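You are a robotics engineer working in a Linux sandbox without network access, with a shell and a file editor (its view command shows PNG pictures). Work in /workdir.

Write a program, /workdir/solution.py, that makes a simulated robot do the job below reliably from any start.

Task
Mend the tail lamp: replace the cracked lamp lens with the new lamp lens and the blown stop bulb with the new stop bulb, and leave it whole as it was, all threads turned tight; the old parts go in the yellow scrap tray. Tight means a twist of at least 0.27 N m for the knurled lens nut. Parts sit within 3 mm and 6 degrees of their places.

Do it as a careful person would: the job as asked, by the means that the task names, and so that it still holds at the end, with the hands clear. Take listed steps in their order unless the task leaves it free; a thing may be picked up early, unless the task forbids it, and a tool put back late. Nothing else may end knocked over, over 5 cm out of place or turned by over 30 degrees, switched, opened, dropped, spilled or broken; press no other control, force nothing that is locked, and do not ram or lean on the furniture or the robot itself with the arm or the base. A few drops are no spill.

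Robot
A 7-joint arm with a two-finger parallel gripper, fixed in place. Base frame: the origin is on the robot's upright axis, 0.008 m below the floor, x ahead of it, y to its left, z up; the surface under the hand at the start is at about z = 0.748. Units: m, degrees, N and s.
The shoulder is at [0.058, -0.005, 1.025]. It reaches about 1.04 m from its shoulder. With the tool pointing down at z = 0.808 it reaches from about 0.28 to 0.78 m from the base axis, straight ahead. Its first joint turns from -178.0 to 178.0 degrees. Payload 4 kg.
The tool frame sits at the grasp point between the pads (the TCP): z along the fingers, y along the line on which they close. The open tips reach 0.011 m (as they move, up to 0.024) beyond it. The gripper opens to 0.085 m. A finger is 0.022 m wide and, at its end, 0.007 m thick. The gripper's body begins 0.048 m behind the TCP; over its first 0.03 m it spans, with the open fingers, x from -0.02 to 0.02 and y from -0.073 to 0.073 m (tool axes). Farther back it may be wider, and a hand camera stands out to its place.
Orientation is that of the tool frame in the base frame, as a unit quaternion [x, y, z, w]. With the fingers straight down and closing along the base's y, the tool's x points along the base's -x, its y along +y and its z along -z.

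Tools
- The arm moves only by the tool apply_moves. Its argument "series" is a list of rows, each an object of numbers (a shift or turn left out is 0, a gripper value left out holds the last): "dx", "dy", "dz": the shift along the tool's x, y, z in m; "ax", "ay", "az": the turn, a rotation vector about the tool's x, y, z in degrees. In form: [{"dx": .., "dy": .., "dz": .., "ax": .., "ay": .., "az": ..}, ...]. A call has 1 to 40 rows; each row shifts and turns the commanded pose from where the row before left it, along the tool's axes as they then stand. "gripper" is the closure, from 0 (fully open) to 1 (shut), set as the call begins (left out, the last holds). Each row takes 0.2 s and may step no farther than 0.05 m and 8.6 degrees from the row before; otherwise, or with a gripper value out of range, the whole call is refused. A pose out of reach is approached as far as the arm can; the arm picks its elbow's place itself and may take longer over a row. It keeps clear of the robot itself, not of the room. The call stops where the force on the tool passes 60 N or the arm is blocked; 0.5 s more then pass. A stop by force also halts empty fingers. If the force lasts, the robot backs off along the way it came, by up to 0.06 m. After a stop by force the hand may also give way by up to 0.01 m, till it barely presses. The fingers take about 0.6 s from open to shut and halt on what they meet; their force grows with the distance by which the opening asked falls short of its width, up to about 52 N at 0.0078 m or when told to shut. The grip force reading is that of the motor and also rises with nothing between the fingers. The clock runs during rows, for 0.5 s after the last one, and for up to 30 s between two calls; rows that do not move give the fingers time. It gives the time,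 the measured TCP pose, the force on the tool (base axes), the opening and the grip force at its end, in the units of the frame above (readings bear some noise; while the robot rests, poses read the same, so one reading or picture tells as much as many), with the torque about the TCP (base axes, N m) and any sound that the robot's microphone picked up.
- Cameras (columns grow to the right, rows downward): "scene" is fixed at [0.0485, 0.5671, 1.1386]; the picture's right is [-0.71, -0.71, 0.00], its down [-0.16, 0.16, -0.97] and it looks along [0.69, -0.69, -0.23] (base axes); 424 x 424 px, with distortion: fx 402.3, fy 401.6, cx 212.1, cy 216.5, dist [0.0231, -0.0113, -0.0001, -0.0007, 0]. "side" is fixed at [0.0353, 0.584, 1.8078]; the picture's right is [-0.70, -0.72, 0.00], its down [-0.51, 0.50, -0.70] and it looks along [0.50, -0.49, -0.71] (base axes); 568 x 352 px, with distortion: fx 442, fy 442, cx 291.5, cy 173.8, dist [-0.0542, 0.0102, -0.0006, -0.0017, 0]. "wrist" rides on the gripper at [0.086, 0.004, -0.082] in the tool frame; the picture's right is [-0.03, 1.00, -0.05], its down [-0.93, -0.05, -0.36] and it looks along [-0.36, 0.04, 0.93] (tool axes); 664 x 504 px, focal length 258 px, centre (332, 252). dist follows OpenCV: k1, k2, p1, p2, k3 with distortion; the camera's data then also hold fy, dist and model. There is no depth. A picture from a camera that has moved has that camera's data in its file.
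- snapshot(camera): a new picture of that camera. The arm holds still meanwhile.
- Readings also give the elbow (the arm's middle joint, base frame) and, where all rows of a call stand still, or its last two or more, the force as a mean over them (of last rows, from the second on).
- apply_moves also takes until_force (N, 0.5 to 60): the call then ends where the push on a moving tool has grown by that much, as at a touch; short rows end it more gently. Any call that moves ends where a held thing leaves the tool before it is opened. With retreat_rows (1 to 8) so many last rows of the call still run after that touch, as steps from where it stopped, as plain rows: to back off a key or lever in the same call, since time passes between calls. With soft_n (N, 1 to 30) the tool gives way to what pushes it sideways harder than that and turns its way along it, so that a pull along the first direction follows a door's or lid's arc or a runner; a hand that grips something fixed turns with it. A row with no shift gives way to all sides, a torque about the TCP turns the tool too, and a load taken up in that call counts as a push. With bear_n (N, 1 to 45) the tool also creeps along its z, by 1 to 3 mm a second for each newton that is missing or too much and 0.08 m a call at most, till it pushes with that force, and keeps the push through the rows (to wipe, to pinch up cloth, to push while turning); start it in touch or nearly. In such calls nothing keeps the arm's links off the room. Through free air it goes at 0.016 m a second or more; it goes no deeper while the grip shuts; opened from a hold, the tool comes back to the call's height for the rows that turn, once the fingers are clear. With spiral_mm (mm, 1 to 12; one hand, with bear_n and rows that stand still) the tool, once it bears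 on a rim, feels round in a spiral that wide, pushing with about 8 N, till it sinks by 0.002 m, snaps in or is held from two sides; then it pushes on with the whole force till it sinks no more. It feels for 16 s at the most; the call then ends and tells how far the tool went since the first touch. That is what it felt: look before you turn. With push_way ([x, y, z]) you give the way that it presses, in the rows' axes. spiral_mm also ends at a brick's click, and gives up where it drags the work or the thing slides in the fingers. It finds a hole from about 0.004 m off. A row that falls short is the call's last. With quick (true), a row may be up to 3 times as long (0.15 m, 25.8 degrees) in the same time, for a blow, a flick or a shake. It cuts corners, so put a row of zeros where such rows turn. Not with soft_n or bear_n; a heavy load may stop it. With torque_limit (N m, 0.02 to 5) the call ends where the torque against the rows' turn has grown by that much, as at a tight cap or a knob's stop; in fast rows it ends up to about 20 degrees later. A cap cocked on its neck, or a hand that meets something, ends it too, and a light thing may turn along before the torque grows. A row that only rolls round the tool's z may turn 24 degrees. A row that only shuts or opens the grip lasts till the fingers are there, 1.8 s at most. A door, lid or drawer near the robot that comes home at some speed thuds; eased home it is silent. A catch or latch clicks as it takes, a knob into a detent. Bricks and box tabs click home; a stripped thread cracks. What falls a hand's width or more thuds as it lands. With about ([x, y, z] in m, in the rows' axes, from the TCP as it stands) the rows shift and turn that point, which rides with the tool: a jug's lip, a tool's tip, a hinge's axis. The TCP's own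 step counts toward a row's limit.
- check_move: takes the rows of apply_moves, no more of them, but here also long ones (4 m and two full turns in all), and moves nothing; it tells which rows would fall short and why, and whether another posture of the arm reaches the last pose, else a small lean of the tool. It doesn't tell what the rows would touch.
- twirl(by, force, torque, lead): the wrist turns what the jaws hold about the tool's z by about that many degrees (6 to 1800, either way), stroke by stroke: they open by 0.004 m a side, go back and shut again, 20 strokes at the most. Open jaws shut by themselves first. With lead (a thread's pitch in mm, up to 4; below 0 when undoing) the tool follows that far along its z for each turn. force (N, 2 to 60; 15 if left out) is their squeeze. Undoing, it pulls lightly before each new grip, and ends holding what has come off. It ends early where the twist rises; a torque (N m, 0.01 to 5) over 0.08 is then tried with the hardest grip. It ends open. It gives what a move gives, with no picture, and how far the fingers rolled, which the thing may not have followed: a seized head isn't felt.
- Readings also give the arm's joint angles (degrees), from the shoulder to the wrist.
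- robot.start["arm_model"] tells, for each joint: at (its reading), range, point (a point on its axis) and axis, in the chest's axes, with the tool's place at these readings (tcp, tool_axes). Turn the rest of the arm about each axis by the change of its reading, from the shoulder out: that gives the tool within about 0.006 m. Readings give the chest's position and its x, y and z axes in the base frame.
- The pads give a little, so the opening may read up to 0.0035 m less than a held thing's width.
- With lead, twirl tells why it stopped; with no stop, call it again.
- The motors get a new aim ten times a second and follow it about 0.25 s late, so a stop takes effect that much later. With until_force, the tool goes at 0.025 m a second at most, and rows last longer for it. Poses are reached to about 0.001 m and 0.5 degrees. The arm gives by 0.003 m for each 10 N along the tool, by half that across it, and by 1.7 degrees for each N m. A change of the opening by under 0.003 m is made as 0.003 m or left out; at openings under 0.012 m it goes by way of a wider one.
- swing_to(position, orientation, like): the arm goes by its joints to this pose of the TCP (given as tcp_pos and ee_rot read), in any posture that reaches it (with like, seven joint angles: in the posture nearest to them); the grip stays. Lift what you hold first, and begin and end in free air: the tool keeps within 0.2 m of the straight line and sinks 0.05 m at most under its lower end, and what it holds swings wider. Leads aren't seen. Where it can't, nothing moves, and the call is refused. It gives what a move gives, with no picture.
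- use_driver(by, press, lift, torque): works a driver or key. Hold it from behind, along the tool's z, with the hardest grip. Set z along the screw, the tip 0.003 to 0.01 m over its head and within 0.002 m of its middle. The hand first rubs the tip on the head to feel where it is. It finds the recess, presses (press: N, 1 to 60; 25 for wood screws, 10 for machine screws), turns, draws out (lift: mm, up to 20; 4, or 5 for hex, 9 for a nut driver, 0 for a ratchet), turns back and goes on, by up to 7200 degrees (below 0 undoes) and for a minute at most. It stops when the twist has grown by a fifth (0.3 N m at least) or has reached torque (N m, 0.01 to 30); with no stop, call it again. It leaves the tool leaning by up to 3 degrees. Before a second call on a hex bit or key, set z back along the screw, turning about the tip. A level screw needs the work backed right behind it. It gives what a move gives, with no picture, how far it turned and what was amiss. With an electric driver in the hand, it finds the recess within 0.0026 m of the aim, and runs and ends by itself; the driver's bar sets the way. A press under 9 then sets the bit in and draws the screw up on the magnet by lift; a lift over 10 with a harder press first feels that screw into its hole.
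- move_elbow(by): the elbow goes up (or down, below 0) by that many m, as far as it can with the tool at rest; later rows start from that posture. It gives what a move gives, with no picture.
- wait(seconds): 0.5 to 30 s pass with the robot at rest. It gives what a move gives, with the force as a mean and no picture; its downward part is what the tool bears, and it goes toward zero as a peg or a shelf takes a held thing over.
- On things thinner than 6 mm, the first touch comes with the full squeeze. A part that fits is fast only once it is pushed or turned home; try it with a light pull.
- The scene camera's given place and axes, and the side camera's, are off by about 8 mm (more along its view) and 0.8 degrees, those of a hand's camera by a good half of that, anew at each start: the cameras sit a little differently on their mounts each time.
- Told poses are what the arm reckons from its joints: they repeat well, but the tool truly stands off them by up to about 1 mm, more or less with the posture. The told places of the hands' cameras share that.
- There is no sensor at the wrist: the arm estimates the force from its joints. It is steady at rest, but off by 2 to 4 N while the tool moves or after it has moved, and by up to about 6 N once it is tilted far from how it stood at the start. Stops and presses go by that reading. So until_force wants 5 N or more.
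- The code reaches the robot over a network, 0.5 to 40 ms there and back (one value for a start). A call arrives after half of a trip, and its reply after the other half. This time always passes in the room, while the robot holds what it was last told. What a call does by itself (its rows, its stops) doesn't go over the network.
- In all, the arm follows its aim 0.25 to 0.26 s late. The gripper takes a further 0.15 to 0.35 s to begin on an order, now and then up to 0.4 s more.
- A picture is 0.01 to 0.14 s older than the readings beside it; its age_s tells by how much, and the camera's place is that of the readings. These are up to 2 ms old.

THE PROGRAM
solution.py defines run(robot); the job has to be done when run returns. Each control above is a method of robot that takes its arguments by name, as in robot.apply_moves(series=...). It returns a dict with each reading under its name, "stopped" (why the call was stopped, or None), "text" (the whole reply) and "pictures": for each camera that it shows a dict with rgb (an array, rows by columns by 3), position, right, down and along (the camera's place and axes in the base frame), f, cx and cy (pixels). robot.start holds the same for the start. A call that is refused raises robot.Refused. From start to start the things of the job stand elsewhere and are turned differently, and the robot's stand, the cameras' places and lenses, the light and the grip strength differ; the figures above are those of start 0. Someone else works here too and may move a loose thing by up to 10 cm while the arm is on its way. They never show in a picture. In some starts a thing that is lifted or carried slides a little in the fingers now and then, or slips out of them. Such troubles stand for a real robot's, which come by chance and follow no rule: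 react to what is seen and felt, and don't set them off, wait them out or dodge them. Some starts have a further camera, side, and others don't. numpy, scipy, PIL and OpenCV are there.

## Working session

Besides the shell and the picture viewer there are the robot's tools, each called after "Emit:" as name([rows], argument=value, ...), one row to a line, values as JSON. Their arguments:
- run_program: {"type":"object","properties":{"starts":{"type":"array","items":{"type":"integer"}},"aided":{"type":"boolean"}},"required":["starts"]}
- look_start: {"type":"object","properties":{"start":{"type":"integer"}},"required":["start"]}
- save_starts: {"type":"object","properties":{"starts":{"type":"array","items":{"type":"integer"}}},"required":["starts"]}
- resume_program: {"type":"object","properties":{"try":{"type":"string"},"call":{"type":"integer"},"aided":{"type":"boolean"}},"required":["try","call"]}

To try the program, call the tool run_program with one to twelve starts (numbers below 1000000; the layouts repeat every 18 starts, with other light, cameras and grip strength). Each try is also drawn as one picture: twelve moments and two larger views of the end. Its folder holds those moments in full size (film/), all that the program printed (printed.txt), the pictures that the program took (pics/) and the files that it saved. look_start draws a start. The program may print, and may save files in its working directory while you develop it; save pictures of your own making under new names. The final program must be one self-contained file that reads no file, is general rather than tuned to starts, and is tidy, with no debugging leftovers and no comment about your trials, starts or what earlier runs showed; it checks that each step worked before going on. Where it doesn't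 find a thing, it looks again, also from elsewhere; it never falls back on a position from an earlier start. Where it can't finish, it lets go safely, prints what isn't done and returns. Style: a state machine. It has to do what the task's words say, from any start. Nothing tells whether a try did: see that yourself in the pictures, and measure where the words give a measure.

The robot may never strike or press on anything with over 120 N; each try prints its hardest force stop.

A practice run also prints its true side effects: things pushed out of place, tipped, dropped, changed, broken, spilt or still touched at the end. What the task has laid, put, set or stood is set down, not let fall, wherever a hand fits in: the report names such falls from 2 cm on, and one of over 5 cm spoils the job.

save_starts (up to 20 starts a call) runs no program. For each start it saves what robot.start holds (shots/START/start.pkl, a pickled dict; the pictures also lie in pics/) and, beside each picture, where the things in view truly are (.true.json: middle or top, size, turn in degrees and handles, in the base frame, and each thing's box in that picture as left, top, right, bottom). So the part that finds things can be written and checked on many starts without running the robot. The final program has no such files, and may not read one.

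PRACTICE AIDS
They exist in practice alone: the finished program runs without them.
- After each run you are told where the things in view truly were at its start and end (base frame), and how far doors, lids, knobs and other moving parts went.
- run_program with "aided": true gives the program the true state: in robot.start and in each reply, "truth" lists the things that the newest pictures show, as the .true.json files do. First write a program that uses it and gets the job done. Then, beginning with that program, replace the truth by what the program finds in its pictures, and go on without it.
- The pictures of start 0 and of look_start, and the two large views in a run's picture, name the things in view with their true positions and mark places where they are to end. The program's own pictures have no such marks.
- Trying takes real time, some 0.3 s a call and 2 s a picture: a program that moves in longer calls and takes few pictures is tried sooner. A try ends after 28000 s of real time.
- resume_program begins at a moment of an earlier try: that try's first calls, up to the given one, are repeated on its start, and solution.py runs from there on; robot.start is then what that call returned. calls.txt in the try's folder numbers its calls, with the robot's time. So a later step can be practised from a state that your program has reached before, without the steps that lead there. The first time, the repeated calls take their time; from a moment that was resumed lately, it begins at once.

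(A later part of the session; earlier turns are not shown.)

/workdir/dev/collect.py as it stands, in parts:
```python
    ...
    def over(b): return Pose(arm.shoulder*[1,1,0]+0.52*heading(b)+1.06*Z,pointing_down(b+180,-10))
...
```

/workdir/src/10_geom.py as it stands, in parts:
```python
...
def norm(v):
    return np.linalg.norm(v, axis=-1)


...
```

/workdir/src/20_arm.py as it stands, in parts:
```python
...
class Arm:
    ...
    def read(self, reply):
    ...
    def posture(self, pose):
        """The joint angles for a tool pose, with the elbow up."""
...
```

```bash
cd /workdir && ls -la . src dev runs && cat src/10_geom.py src/20_arm.py dev/collect.py
```

```text
.:
total 52
drwxr-xr-x  8 agent agent 4096 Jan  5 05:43 .
drwxr-xr-x 22 root  root  4096 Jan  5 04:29 ..
drwxr-xr-x  2 agent agent 4096 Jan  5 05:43 dev
-rw-r--r--  1 agent agent  559 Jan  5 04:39 dump.py
drwxr-xr-x  2 agent agent 4096 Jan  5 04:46 pics
drwxr-xr-x 15 agent agent 4096 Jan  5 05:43 runs
drwxr-xr-x 40 agent agent 4096 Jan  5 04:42 shots
-rw-r--r--  1 agent agent 9533 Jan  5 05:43 solution.py
drwxr-xr-x  2 agent agent 4096 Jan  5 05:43 src
drwxr-xr-x  3 agent agent 4096 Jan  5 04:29 start0

dev:
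total 64
drwxr-xr-x 2 agent agent 4096 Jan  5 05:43 .
drwxr-xr-x 8 agent agent 4096 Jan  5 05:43 ..
-rw-r--r-- 1 agent agent 1943 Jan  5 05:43 collect.py
-rw-r--r-- 1 agent agent 1198 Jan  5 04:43 e1.py
-rw-r--r-- 1 agent agent  981 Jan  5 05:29 e10.py
-rw-r--r-- 1 agent agent  771 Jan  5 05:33 e11.py
-rw-r--r-- 1 agent agent  826 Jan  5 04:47 e2.py
-rw-r--r-- 1 agent agent 1355 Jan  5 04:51 e3.py
-rw-r--r-- 1 agent agent  621 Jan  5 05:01 e4.py
-rw-r--r-- 1 agent agent 1079 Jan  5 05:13 e5.py
-rw-r--r-- 1 agent agent  883 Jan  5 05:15 e6.py
-rw-r--r-- 1 agent agent 1230 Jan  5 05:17 e7.py
-rw-r--r-- 1 agent agent  693 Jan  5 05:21 e8.py
-rw-r--r-- 1 agent agent  873 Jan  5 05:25 e9.py
-rw-r--r-- 1 agent agent  756 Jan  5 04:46 mont.py
-rw-r--r-- 1 agent agent 3687 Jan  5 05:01 xlib.py

runs:
total 60
drwxr-xr-x 15 agent agent 4096 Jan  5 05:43 .
drwxr-xr-x  8 agent agent 4096 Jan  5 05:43 ..
drwxr-xr-x  4 agent agent 4096 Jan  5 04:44 003_start0
drwxr-xr-x  4 agent agent 4096 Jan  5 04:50 004_start0
drwxr-xr-x  4 agent agent 4096 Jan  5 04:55 005_start0
drwxr-xr-x  4 agent agent 4096 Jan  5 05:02 006_start0
drwxr-xr-x  4 agent agent 4096 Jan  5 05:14 007_start0
drwxr-xr-x  4 agent agent 4096 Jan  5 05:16 008_start0
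drwxr-xr-x  4 agent agent 4096 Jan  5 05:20 009_start0
drwxr-xr-x  4 agent agent 4096 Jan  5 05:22 010_start0
drwxr-xr-x  4 agent agent 4096 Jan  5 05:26 011_start0
drwxr-xr-x  4 agent agent 4096 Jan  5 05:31 012_start0
drwxr-xr-x  4 agent agent 4096 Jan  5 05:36 013_start0
drwxr-xr-x  4 agent agent 4096 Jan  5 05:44 014_start21
drwxr-xr-x  4 agent agent 4096 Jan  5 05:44 014_start9

src:
total 20
drwxr-xr-x 2 agent agent 4096 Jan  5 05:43 .
drwxr-xr-x 8 agent agent 4096 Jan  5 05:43 ..
-rw-r--r-- 1 agent agent 2638 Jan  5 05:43 10_geom.py
-rw-r--r-- 1 agent agent 4952 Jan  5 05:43 20_arm.py
"""Mend the tail lamp: new stop bulb, new lens, nut tight, old parts in the scrap tray.

Things are found by fitting their outlines to the edges in the hand camera's pictures. The fit of
the lamp, seen from several sides, also corrects the camera's mount and gives the table's height and
the size of the parts. The job itself is a state machine (class Job); every state checks its result.
Units are metres, degrees and newtons.
"""
import itertools

import cv2
import numpy as np
from scipy import ndimage
from scipy.optimize import least_squares
from scipy.spatial.transform import Rotation

# ---------------------------------------------------------------------------------------- geometry

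X, Y, Z = np.eye(3)


def norm(v):
    return np.linalg.norm(v, axis=-1)


def unit(v):
    return v / np.maximum(norm(v), 1e-12)[..., None]


def wrap(angle):
    return (angle + 180.0) % 360.0 - 180.0


def heading(angle):
    return np.array([np.cos(np.radians(angle)), np.sin(np.radians(angle)), 0.0])


def bearing(v):
    return np.degrees(np.arctan2(v[1], v[0]))


def angle_between(a, b):
    return np.degrees(np.arctan2(norm(np.cross(a, b)), a @ b))


def turn(vector):
    """The rotation matrix of a rotation vector."""
    return cv2.Rodrigues(np.radians(np.asarray(vector, float)))[0]


def turn_vector(matrix):
    return Rotation.from_matrix(matrix).as_rotvec(degrees=True)


def swing(a, b):
    """The shortest rotation vector that takes direction a to direction b."""
    return unit(np.cross(a, b)) * angle_between(a, b)


class Pose:
    """A place p and axes R (as columns)."""

    def __init__(self, p=(0, 0, 0), R=np.eye(3)):
        self.p, self.R = np.array(p, float), np.array(R, float)
        self.x, self.y, self.z = self.R.T

    def __mul__(self, other):
        return Pose(self.at(other.p), self.R @ other.R)

    def inverse(self):
        return Pose(-self.p @ self.R, self.R.T)

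    def at(self, points):
        return np.asarray(points) @ self.R.T + self.p

    def local(self, points):
        return (np.asarray(points) - self.p) @ self.R

    def shifted(self, by):
        return Pose(self.p + by, self.R)

    def at_height(self, z):
        return Pose([*self.p[:2], z], self.R)

    def turned(self, vector, about=None):
        about = self.p if about is None else about
        return Pose(about + turn(vector) @ (self.p - about), turn(vector) @ self.R)


def pointing_down(way, pitch=0.0, roll=0.0):
    """Tool axes with the camera looking along the bearing `way`; pitch tips the fingers that way."""
    return turn(way * Z) @ np.diag([-1.0, 1.0, -1.0]) @ turn(-pitch * Y) @ turn(roll * X)


# --------------------------------------------------------------------------------------------- arm

FULL_OPENING = 0.085


class Setback(Exception):
    """A step did not work out; its state may try again."""


class Dropped(Setback):
    """What the hand held has left it."""


def tip_reach(opening):
    """How far the finger tips stand beyond the TCP; they swing on 57.5 mm links."""
    return 0.011 - 0.044 + np.sqrt(0.0575 ** 2 - (opening / 2 - 0.0055) ** 2)


class Arm:
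    """Moves in the base frame, on top of the robot's relative rows."""

    def __init__(self, robot):
        self.robot = robot
        self.holding = False
        self.sounds = ""
        self.read(robot.start)
        model = robot.start["arm_model"]
        joints = np.array(model["point"])
        self.shoulder = np.array([*joints[0, :2], joints[1, 2]]) + robot.start["chest position"]
        self.upper = norm(joints[3] - joints[1])
        self.fore = norm(joints[5] - joints[3])
        self.hand = norm(model["tcp"] - joints[5])
        self.span = self.upper + self.fore - 0.010

    def read(self, reply):
        self.pose = Pose(reply["tcp_pos"], Rotation.from_quat(reply["ee_rot"]).as_matrix())
        self.force = np.array(reply.get("mean force", reply["force"]), float)
        self.twist = -float(np.dot(reply["ft_torque"], self.pose.z))
        self.opening = reply["grip_width"]
        self.squeeze = reply["grasp_force"]
        self.joints = np.array(reply["joint angles"], float)
        self.stopped = reply["stopped"]
        self.sounds += "".join(line for line in reply["text"].splitlines() if line.startswith("heard"))

    def posture(self, pose):
        """The joint angles for a tool pose, with the elbow up."""
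        v = pose.p - self.hand * pose.z - self.shoulder
        a, b, d = self.upper, self.fore, norm(v)
        bend = np.degrees(np.arccos(np.clip((d * d - a * a - b * b) / (2 * a * b), -1, 1)))
        lean = angle_between(Z, v) - np.degrees(np.arccos(np.clip((a * a + d * d - b * b) / (2 * a * d), -1, 1)))
        m = (turn(bearing(v) * Z) @ turn((lean + bend) * Y)).T @ pose.R
        return np.array([bearing(v), lean, 0.0, bend, -bearing(m[:, 2]), angle_between(Z, m[:, 2]),
                         wrap(180 - bearing([-m[2, 0], m[2, 1]]))])

    def ease(self, pose):
        """Degrees left to the nearest joint limit or straight wrist."""
        q = self.posture(pose)
        return min(140 - q[3], 150 - abs(q[4]), q[5] - 20, 113 - q[5], 168 - abs(q[6]))

    def lean_needed(self, pose):
        """The rotation vector that leans the tool just enough for the arm to reach its place."""
        out = pose.p - self.shoulder
        d = norm(out)
        widest = np.degrees(np.arccos(np.clip((d * d + self.hand ** 2 - self.span ** 2) / (2 * d * self.hand), -1, 1)))
        return unit(np.cross(pose.z, out)) * max(0.0, angle_between(pose.z, out) - widest)

    def within_reach(self, pose):
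        return pose.turned(self.lean_needed(pose))

    def path(self, goal, step):
        """Poses on a straight line to the goal, rolling the way round that the last joint allows."""
        start = self.pose
        tip = swing(start.z, goal.z)
        roll = bearing(((turn(tip) @ start.R).T @ goal.R)[:, 0])
        roll += 360 * np.round((self.joints[6] - self.posture(goal)[6] - roll) / 360)
        count = max(1, int(np.ceil(max(norm(goal.p - start.p) / step, np.hypot(norm(tip), roll) / 8.0))))
        while True:
            poses = [start] + [
                self.within_reach(Pose(start.p + s * (goal.p - start.p), turn(s * tip) @ start.R @ turn(s * roll * Z)))
                for s in np.arange(1, count + 1) / count]
            if all(norm(turn_vector(a.R.T @ b.R)) < 8.5 for a, b in itertools.pairwise(poses)):
                return poses
            count += 1

    def send(self, steps, **options):
        """Run rows given as (shift, turn) in the tool's axes; tells whether they were stopped."""
        rows = [dict(zip(("dx", "dy", "dz", "ax", "ay", "az"), map(float, (*shift, *by)))) for shift, by in steps]
        for first in range(0, len(rows), 40):
            self.read(self.robot.apply_moves(series=rows[first:first + 40], **options))
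            if self.stopped:
                break
        return bool(self.stopped)

    def move(self, goal, step=0.04, **options):
        steps = [a.inverse() * b for a, b in itertools.pairwise(self.path(goal, step))]
        return self.send([(s.p, turn_vector(s.R)) for s in steps], **options)

    def rest(self, rows=1, **options):
        self.send([(np.zeros(3), np.zeros(3))] * rows, **options)

    def grip(self, opening):
        self.rest(gripper=float(np.clip(1 - opening / FULL_OPENING, 0, 1)))

    def swing_to(self, goal):
        self.read(self.robot.swing_to(position=goal.p.tolist(), like=self.posture(goal).tolist(),
                                      orientation=Rotation.from_matrix(goal.R).as_quat().tolist()))


import pickle
np.set_printoptions(precision=4, suppress=True, linewidth=200)
def run(robot):
    arm=Arm(robot); T={t['name']:t for t in robot.start['truth']}
    def snap(name):
        rep=robot.snapshot(camera='wrist')
        for t in rep['truth']: T[t['name']]=t
        pic=dict(rep['pictures']['wrist']); rgb=pic.pop('rgb')
        pickle.dump(dict(pic=pic,p=arm.pose.p,R=arm.pose.R,w=arm.opening,truth=dict(T),keys=list(rep)),open(f'x_{name}.pkl','wb'))
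        cv2.imwrite(f'x_{name}.png',rgb[...,::-1])
    def go(g,tag=''):
        arm.move(g); g=arm.within_reach(g)
        print(tag,((arm.pose.p-g.p)*1000).round(1),turn_vector(arm.pose.R@g.R.T).round(1),arm.joints,arm.posture(g).round(),arm.stopped)
    nut=T['knurled lens nut']; c=np.array(nut['centre']); yaw=nut['yaw']+90; table=T['new lamp lens']['foot_top_z'][0]
    b=bearing(c-arm.shoulder)
    def over(b): return Pose(arm.shoulder*[1,1,0]+0.52*heading(b)+1.06*Z,pointing_down(b+180,-10))
    try:
        arm.swing_to(over(b)); print('swing',arm.joints,arm.posture(over(b)).round())
    except robot.Refused as e:
        print('refused',e); return
    snap('o0'); go(over(b+22)); snap('o1'); go(over(b-20)); snap('o2')
    mid=c*[1,1,0]+(table+0.04)*Z
    for k,(h,pitch,roll) in enumerate([(-40,-15,0),(-90,22,0),(180,-25,0),(90,22,0),(50,-15,0),(90,-25,0)]):
        R=pointing_down(yaw+h if abs(h)>60 else b+h,pitch,roll)
        p=mid-R@np.array([0.035,0,0.135])
        go(Pose(p,R),f'c{k}'); snap(f'c{k}')
    for name,tag,z,d in (('new lamp lens','l',0.05,0.11),('new stop bulb','b',0.012,0.13),('yellow scrap tray','t',0.02,0.17)):
        t=T[name]; q=np.array(t.get('centre',t.get('top'))); q[2]=table+z; bb=bearing(q-arm.shoulder)
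        for k,h in enumerate((120,240) if tag!='b' else (240,120)):
            R=pointing_down(bb+h); go(Pose(q-R@np.array([0.05,0,d]),R).at_height(max(q[2]+d,table+0.16)),tag); snap(f'{tag}{k}')
    print(T.get('leaflet'))
```

```bash
cd /workdir && cat dev/mont.py && ls runs/014_start9 && cat runs/014_start9/printed.txt && python dev/mont.py m1 3 0.8 - runs/014_start9/x_o?.png runs/014_start9/x_c?.png && python dev/mont.py m2 3 0.8 - runs/014_start9/x_[lbt]?.png
```

```text
import sys,cv2,numpy as np
# usage: mont.py out cols scale [crop x0,y0,x1,y1|-] files...
out,cols,sc,crop=sys.argv[1],int(sys.argv[2]),float(sys.argv[3]),sys.argv[4]
ims=[]
for f in sys.argv[5:]:
    i=cv2.imread(f)
    if crop!='-':
        a,b,c,d=map(int,crop.split(',')); i=i[b:d,a:c]
    i=cv2.resize(i,None,fx=sc,fy=sc,interpolation=cv2.INTER_CUBIC if sc>1 else cv2.INTER_AREA)
    if ims and i.shape!=ims[0].shape: i=cv2.resize(i,ims[0].shape[1::-1])
    cv2.putText(i,'/'.join(f.split('/')[-2:]).replace('.png','').replace('_start','_'),(3,12),0,0.42,(0,255,0),1)
    ims.append(i)
while len(ims)%cols: ims.append(np.zeros_like(ims[0]))
cv2.imwrite('/workdir/pics/'+out+'.png',np.vstack([np.hstack(ims[k:k+cols]) for k in range(0,len(ims),cols)]))
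calls.txt
film
film.png
pics
printed.txt
solution.py
x_b0.pkl
x_b0.png
x_b1.pkl
x_b1.png
x_c0.pkl
x_c0.png
x_c1.pkl
x_c1.png
x_c2.pkl
x_c2.png
x_c3.pkl
x_c3.png
x_c4.pkl
x_c4.png
x_c5.pkl
x_c5.png
x_l0.pkl
x_l0.png
x_l1.pkl
x_l1.png
x_o0.pkl
x_o0.png
x_o1.pkl
x_o1.png
x_o2.pkl
x_o2.png
x_t0.pkl
x_t0.png
x_t1.pkl
x_t1.png
swing [-0.8 21.8 -0.6 77.5  0.3 70.7  0. ] [-0. 22.  0. 78. -0. 71.  0.]
 [ 1.2 -1.   0. ] [-0.  -0.1 -0.1] [15.7 22.3 -8.8 77.   4.  70.9 -2.9] [22. 22.  0. 78.  0. 71.  0.] None
 [-0.3  0.6 -1.1] [0.2 0.1 0.1] [-15.3  21.6   7.8  78.   -3.6  70.7   2.9] [-20.  22.   0.  78.  -0.  71.   0.] None
c0 [ 0.2 -1.2  1.1] [ 0.  -0.1 -0.3] [-10.9  68.8 -21.6  18.3  11.3  95.3 142.2] [ -8.  68.   0.  19.  -9.  95. 146.] None
c1 [-0.2  0.5 -0.3] [-0.  -0.1  0.1] [11.2 52.3 -1.3 52.9 23.5 77.7 79.5] [12. 52.  0. 53. 22. 78. 80.] None
c2 [-0.5  0.5 -0.6] [0.1 0.1 0.1] [ -5.3  29.5  -1.6 107.  -12.2  19.4  21.8] [ -4.  29.   0. 107. -14.  19.  23.] None
c3 [ 0.6 -0.2  0.2] [-0.3 -0.2 -0.3] [ -6.9  58.5  15.9  40.3 -33.4  91.5 -65. ] [-12.  59.   0.  40. -21.  89. -70.] None
c4 [-0.5 -0.1  0.1] [0.4 0.2 0.2] [  13.7   68.2   34.5   20.3  -21.5   97.3 -130.6] [   9.   68.    0.   19.   10.   97. -137.] None
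c5 [-0.1 -0.3  0.6] [-0.4 -0.1  0.2] [ 32.9  59.   36.9  52.5  -5.8  76.4 -92.6] [  19.   56.    0.   51.   25.   79. -109.] None
l [ 1.7  1.9 -0.1] [-0.  -0.1 -0.1] [ 39.2  60.6  14.5  34.8 -12.5  85.5 -59.4] [ 35.  60.   0.  36.  -0.  84. -64.] None
l [-0.  -1.3 -0.2] [-0.   0.2  0.2] [26.2 60.3 -6.1 35.4  5.2 84.6 62.1] [28. 60.  0. 36. -0. 84. 64.] None
b [-2.4  0.7 -1. ] [ 0.3  0.  -0.4] [-6.9 30.5  1.6 95.2 -1.3 54.3 66.2] [-8. 31.  0. 95. -0. 55. 65.] None
b [-0.4  0.1 -0.2] [-0.1 -0.1 -0.1] [ 24.9  33.2  34.   95.7 -21.2  57.5 -46.2] [  3.  31.   0.  95.  -0.  55. -65.] None
t [0.8 0.8 0.4] [-0.1  0.2  0.1] [-14.2  66.2  32.8  18.5 -30.6  90.4 -57.8] [-19.  65.   0.  19.   0.  88. -63.] None
t [ 0.1 -0.5 -0.2] [-0.   0.1 -0. ] [-22.1  65.7  24.5  18.9 -22.9  89.4  67.7] [-26.  65.   0.  19.  -0.  88.  63.] None
{'name': 'leaflet', 'centre': [0.934, 0.02, 0.877], 'size': [0.45, 0.206, 0.284], 'yaw': -83.0, 'tilt': 0, 'foot_top_z': [0.735, 1.019]}
```

View /workdir/pics/m1.png

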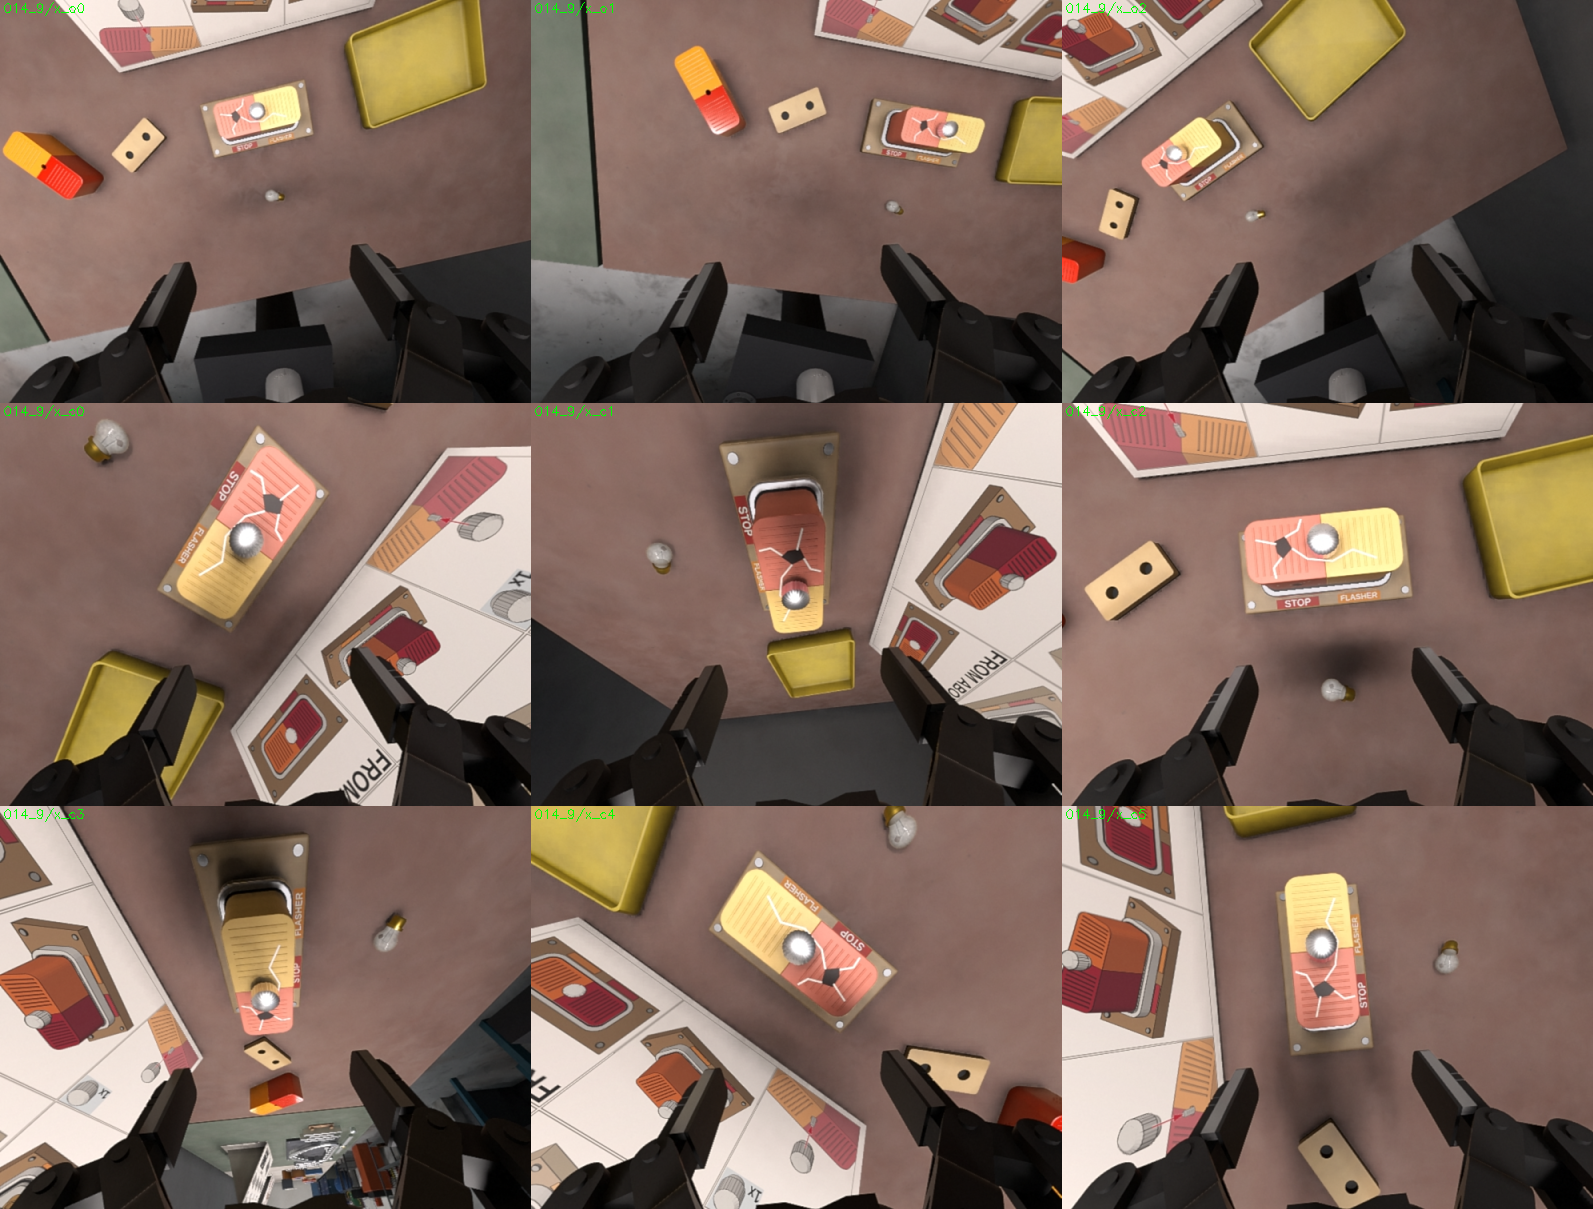

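View /workdir/pics/m2.png

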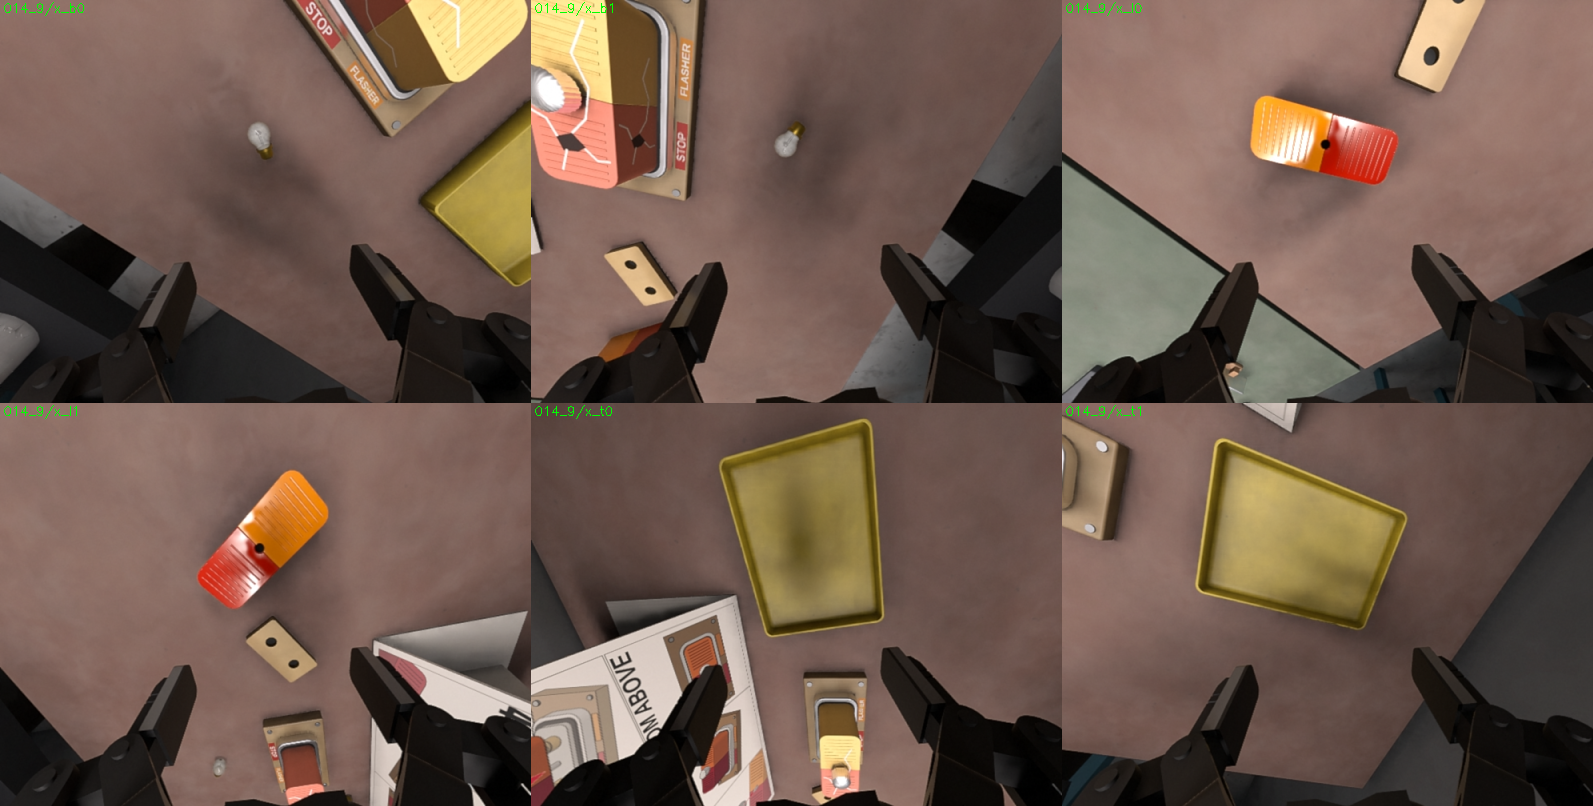

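```bash
cd /workdir && python - <<'E'
s=open('dev/collect.py').read()
s=s.replace("        print(tag,((arm.pose.p","        if arm.stopped or norm(arm.pose.p-g.p)>0.005: print(tag,((arm.pose.p")
s=s.replace("; print('swing',arm.joints,arm.posture(over(b)).round())","")
s=s.replace("    print(T.get('leaflet'))","")
open('dev/collect.py','w').write(s)
E
cat src/10_geom.py src/20_arm.py dev/collect.py > solution.py
```

```text
(no output)
```

Emit:
run_program(starts=[0,1,2,4,5,6,7,8,10,11,12,13], aided=true)

```text
start 0: the program ran to its end; ended at 48 s after 30 calls; force stops 0; side effects: none; picture: runs/015_start0/film.png
truly, at the start (base frame, m): new lamp lens middle [0.73, 0.198, 0.773], turned 142.0 degrees; new stop bulb middle [0.535, -0.002, 0.759], turned -139.0 degrees; knurled lens nut middle [0.713, -0.003, 0.84], turned -76.0 degrees; cracked lamp lens middle [0.713, -0.003, 0.806], turned -76.0 degrees; yellow scrap tray top [0.796, -0.263, 0.753], turned -80.0 degrees; bulb holder block middle [0.62, 0.277, 0.772], turned -122.0 degrees
truly, at the end (base frame, m): new lamp lens middle [0.73, 0.198, 0.773], turned 142.0 degrees; new stop bulb middle [0.535, -0.002, 0.759], turned -139.0 degrees; knurled lens nut middle [0.713, -0.003, 0.84], turned -76.0 degrees; cracked lamp lens middle [0.713, -0.003, 0.806], turned -76.0 degrees; yellow scrap tray top [0.796, -0.263, 0.753], turned -80.0 degrees; yellow scrap tray middle [0.796, -0.263, 0.764], turned -80.0 degrees

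start 1: the program ran to its end; ended at 49 s after 30 calls; force stops 0; side effects: none; picture: runs/015_start1/film.png
truly, at the start (base frame, m): new lamp lens middle [0.835, 0.233, 0.771], turned 38.0 degrees; new stop bulb middle [0.712, 0.047, 0.757], turned 91.0 degrees; knurled lens nut middle [0.659, -0.078, 0.837], turned -87.0 degrees; cracked lamp lens middle [0.659, -0.078, 0.803], turned -87.0 degrees; yellow scrap tray top [0.687, -0.323, 0.751], turned -95.0 degrees; bulb holder block middle [0.54, 0.179, 0.753], turned -87.0 degrees
truly, at the end (base frame, m): new lamp lens middle [0.835, 0.233, 0.771], turned 38.0 degrees; new stop bulb middle [0.712, 0.047, 0.757], turned 91.0 degrees; knurled lens nut middle [0.659, -0.078, 0.837], turned -87.0 degrees; cracked lamp lens middle [0.659, -0.078, 0.803], turned -87.0 degrees; yellow scrap tray top [0.687, -0.323, 0.751], turned -95.0 degrees; yellow scrap tray middle [0.687, -0.323, 0.763], turned -95.0 degrees; leaflet middle [0.916, -0.183, 0.871], turned -85.0 degrees

start 2: the program ran to its end; ended at 47 s after 30 calls; force stops 0; side effects: none; picture: runs/015_start2/film.png
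truly, at the start (base frame, m): new lamp lens middle [0.391, 0.265, 0.768], turned -51.0 degrees; new stop bulb middle [0.66, 0.25, 0.753], turned -26.0 degrees; knurled lens nut middle [0.561, 0.457, 0.833], turned -41.0 degrees; cracked lamp lens middle [0.561, 0.457, 0.799], turned -41.0 degrees; yellow scrap tray top [0.771, 0.28, 0.748], turned -57.0 degrees
truly, at the end (base frame, m): new lamp lens middle [0.391, 0.265, 0.768], turned -51.0 degrees; new stop bulb middle [0.66, 0.25, 0.753], turned -26.0 degrees; knurled lens nut middle [0.561, 0.457, 0.833], turned -41.0 degrees; cracked lamp lens middle [0.561, 0.457, 0.799], turned -41.0 degrees; yellow scrap tray top [0.771, 0.28, 0.748], turned -57.0 degrees; yellow scrap tray middle [0.771, 0.28, 0.76], turned -57.0 degrees; leaflet middle [0.748, 0.651, 0.867], turned -28.0 degrees

start 4: the program ran to its end; ended at 49 s after 30 calls; force stops 0; side effects: none; picture: runs/015_start4/film.png
truly, at the start (base frame, m): new lamp lens middle [0.751, 0.14, 0.775], turned -122.0 degrees; new stop bulb middle [0.592, -0.13, 0.76], turned -87.0 degrees; knurled lens nut middle [0.723, -0.072, 0.842], turned -78.0 degrees; cracked lamp lens middle [0.723, -0.072, 0.807], turned -78.0 degrees; yellow scrap tray top [0.779, -0.333, 0.753], turned -91.0 degrees; bulb holder block middle [0.598, 0.196, 0.755], turned -28.0 degrees
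truly, at the end (base frame, m): new lamp lens middle [0.751, 0.14, 0.775], turned -122.0 degrees; new stop bulb middle [0.592, -0.13, 0.76], turned -87.0 degrees; knurled lens nut middle [0.723, -0.072, 0.842], turned -78.0 degrees; cracked lamp lens middle [0.723, -0.072, 0.807], turned -78.0 degrees; yellow scrap tray top [0.779, -0.333, 0.753], turned -91.0 degrees; yellow scrap tray middle [0.779, -0.333, 0.763], turned -91.0 degrees; leaflet middle [0.996, -0.038, 0.878], turned -79.0 degrees

start 5: the program ran to its end; ended at 46 s after 30 calls; force stops 0; side effects: none; picture: runs/015_start5/film.png
truly, at the start (base frame, m): new lamp lens middle [0.418, 0.59, 0.767], turned 162.0 degrees; new stop bulb middle [0.585, 0.478, 0.752], turned -10.0 degrees; knurled lens nut middle [0.622, 0.306, 0.835], turned -52.0 degrees; cracked lamp lens middle [0.622, 0.306, 0.8], turned -52.0 degrees; yellow scrap tray top [0.796, 0.1, 0.745], turned -38.0 degrees; bulb holder block middle [0.449, 0.432, 0.747], turned 130.0 degrees
truly, at the end (base frame, m): new lamp lens middle [0.418, 0.59, 0.767], turned 162.0 degrees; new stop bulb middle [0.585, 0.478, 0.752], turned -10.0 degrees; knurled lens nut middle [0.622, 0.306, 0.835], turned -52.0 degrees; cracked lamp lens middle [0.622, 0.306, 0.8], turned -52.0 degrees; yellow scrap tray top [0.796, 0.1, 0.745], turned -38.0 degrees; yellow scrap tray middle [0.796, 0.1, 0.757], turned -38.0 degrees

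start 6: the program ran to its end; ended at 48 s after 30 calls; force stops 0; side effects: none; picture: runs/015_start6/film.png
truly, at the start (base frame, m): new lamp lens middle [0.706, 0.336, 0.761], turned -63.0 degrees; new stop bulb middle [0.575, 0.289, 0.746], turned -29.0 degrees; knurled lens nut middle [0.674, 0.226, 0.83], turned -52.0 degrees; cracked lamp lens middle [0.674, 0.226, 0.795], turned -52.0 degrees; yellow scrap tray top [0.866, 0.021, 0.74], turned -47.0 degrees
truly, at the end (base frame, m): new lamp lens middle [0.706, 0.336, 0.761], turned -63.0 degrees; new stop bulb middle [0.575, 0.289, 0.746], turned -29.0 degrees; knurled lens nut middle [0.674, 0.226, 0.83], turned -52.0 degrees; cracked lamp lens middle [0.674, 0.226, 0.795], turned -52.0 degrees; yellow scrap tray top [0.866, 0.021, 0.74], turned -47.0 degrees; yellow scrap tray middle [0.866, 0.021, 0.751], turned -47.0 degrees

start 7: the program ran to its end; ended at 47 s after 30 calls; force stops 0; side effects: none; picture: runs/015_start7/film.png
truly, at the start (base frame, m): new lamp lens middle [0.753, -0.134, 0.762], turned 71.0 degrees; new stop bulb middle [0.555, -0.32, 0.747], turned -147.0 degrees; knurled lens nut middle [0.642, -0.246, 0.831], turned -97.0 degrees; cracked lamp lens middle [0.642, -0.246, 0.796], turned -97.0 degrees; yellow scrap tray top [0.639, -0.496, 0.74], turned -102.0 degrees
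truly, at the end (base frame, m): new lamp lens middle [0.753, -0.134, 0.762], turned 71.0 degrees; new stop bulb middle [0.555, -0.32, 0.747], turned -147.0 degrees; knurled lens nut middle [0.642, -0.246, 0.831], turned -97.0 degrees; cracked lamp lens middle [0.642, -0.246, 0.796], turned -97.0 degrees; yellow scrap tray top [0.639, -0.496, 0.74], turned -102.0 degrees; yellow scrap tray middle [0.639, -0.496, 0.752], turned -102.0 degrees; leaflet middle [0.909, -0.399, 0.863], turned -89.0 degrees

start 8: the program ran to its end; ended at 51 s after 30 calls; force stops 0; side effects: none; picture: runs/015_start8/film.png
truly, at the start (base frame, m): new lamp lens middle [0.52, 0.25, 0.763], turned -91.0 degrees; new stop bulb middle [0.517, 0.554, 0.748], turned 116.0 degrees; knurled lens nut middle [0.603, 0.376, 0.833], turned -43.0 degrees; cracked lamp lens middle [0.603, 0.376, 0.797], turned -43.0 degrees; yellow scrap tray top [0.797, 0.211, 0.741], turned -45.0 degrees; bulb holder block middle [0.456, 0.486, 0.743], turned 7.0 degrees
truly, at the end (base frame, m): new lamp lens middle [0.52, 0.25, 0.763], turned -91.0 degrees; new stop bulb middle [0.517, 0.554, 0.748], turned 116.0 degrees; knurled lens nut middle [0.603, 0.376, 0.833], turned -43.0 degrees; cracked lamp lens middle [0.603, 0.376, 0.797], turned -43.0 degrees; yellow scrap tray top [0.797, 0.211, 0.741], turned -45.0 degrees; yellow scrap tray middle [0.797, 0.211, 0.752], turned -45.0 degrees; leaflet middle [0.696, 0.588, 0.867], turned -45.0 degrees

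start 10: the program ran to its end; ended at 49 s after 30 calls; force stops 0; side effects: none; picture: runs/015_start10/film.png
truly, at the start (base frame, m): new lamp lens middle [0.738, -0.014, 0.769], turned 78.0 degrees; new stop bulb middle [0.69, -0.111, 0.754], turned 83.0 degrees; knurled lens nut middle [0.641, -0.224, 0.835], turned -98.0 degrees; cracked lamp lens middle [0.641, -0.224, 0.801], turned -98.0 degrees; yellow scrap tray top [0.622, -0.487, 0.748], turned -83.0 degrees; bulb holder block middle [0.629, 0.052, 0.75], turned -142.0 degrees
truly, at the end (base frame, m): new lamp lens middle [0.738, -0.014, 0.769], turned 78.0 degrees; new stop bulb middle [0.69, -0.111, 0.754], turned 83.0 degrees; knurled lens nut middle [0.641, -0.224, 0.835], turned -98.0 degrees; cracked lamp lens middle [0.641, -0.224, 0.801], turned -98.0 degrees; yellow scrap tray top [0.622, -0.487, 0.748], turned -83.0 degrees; yellow scrap tray middle [0.622, -0.487, 0.76], turned -83.0 degrees; leaflet middle [0.923, -0.255, 0.879], turned -97.0 degrees

start 11: the program ran to its end; ended at 46 s after 30 calls; force stops 0; side effects: none; picture: runs/015_start11/film.png
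truly, at the start (base frame, m): new lamp lens middle [0.399, 0.265, 0.756], turned -82.0 degrees; new stop bulb middle [0.534, 0.535, 0.741], turned 85.0 degrees; knurled lens nut middle [0.614, 0.326, 0.824], turned -54.0 degrees; cracked lamp lens middle [0.614, 0.326, 0.789], turned -54.0 degrees; yellow scrap tray top [0.799, 0.136, 0.734], turned -71.0 degrees; bulb holder block middle [0.429, 0.463, 0.736], turned -68.0 degrees
truly, at the end (base frame, m): new lamp lens middle [0.399, 0.265, 0.756], turned -82.0 degrees; new stop bulb middle [0.534, 0.535, 0.741], turned 85.0 degrees; knurled lens nut middle [0.614, 0.326, 0.824], turned -54.0 degrees; cracked lamp lens middle [0.614, 0.326, 0.789], turned -54.0 degrees; yellow scrap tray top [0.799, 0.136, 0.734], turned -71.0 degrees; yellow scrap tray middle [0.799, 0.136, 0.745], turned -71.0 degrees; leaflet middle [0.736, 0.518, 0.861], turned -60.0 degrees

start 12: the program ran to its end; ended at 51 s after 30 calls; force stops 0; side effects: none; picture: runs/015_start12/film.png
truly, at the start (base frame, m): new lamp lens middle [0.756, -0.008, 0.772], turned 83.0 degrees; new stop bulb middle [0.511, 0.03, 0.757], turned 35.0 degrees; knurled lens nut middle [0.666, -0.137, 0.839], turned -85.0 degrees; cracked lamp lens middle [0.666, -0.137, 0.804], turned -85.0 degrees; yellow scrap tray top [0.726, -0.395, 0.75], turned -86.0 degrees
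truly, at the end (base frame, m): new lamp lens middle [0.756, -0.008, 0.772], turned 83.0 degrees; new stop bulb middle [0.511, 0.03, 0.757], turned 35.0 degrees; knurled lens nut middle [0.666, -0.137, 0.839], turned -85.0 degrees; cracked lamp lens middle [0.666, -0.137, 0.804], turned -85.0 degrees; yellow scrap tray top [0.726, -0.395, 0.75], turned -86.0 degrees; yellow scrap tray middle [0.726, -0.395, 0.762], turned -86.0 degrees; leaflet middle [0.929, -0.159, 0.875], turned -89.0 degrees

start 13: the program ran to its end; ended at 44 s after 30 calls; force stops 0; side effects: none; picture: runs/015_start13/film.png
truly, at the start (base frame, m): new lamp lens middle [0.608, -0.44, 0.773], turned -68.0 degrees; new stop bulb middle [0.486, -0.394, 0.758], turned -130.0 degrees; knurled lens nut middle [0.496, -0.534, 0.84], turned -123.0 degrees; cracked lamp lens middle [0.496, -0.534, 0.806], turned -123.0 degrees; yellow scrap tray top [0.375, -0.761, 0.752], turned -128.0 degrees
truly, at the end (base frame, m): new lamp lens middle [0.608, -0.44, 0.773], turned -68.0 degrees; new stop bulb middle [0.486, -0.394, 0.758], turned -130.0 degrees; knurled lens nut middle [0.496, -0.534, 0.84], turned -123.0 degrees; cracked lamp lens middle [0.496, -0.534, 0.806], turned -123.0 degrees; yellow scrap tray top [0.375, -0.761, 0.752], turned -128.0 degrees; yellow scrap tray middle [0.375, -0.761, 0.762], turned -128.0 degrees; leaflet middle [0.713, -0.66, 0.878], turned -123.0 degrees
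```

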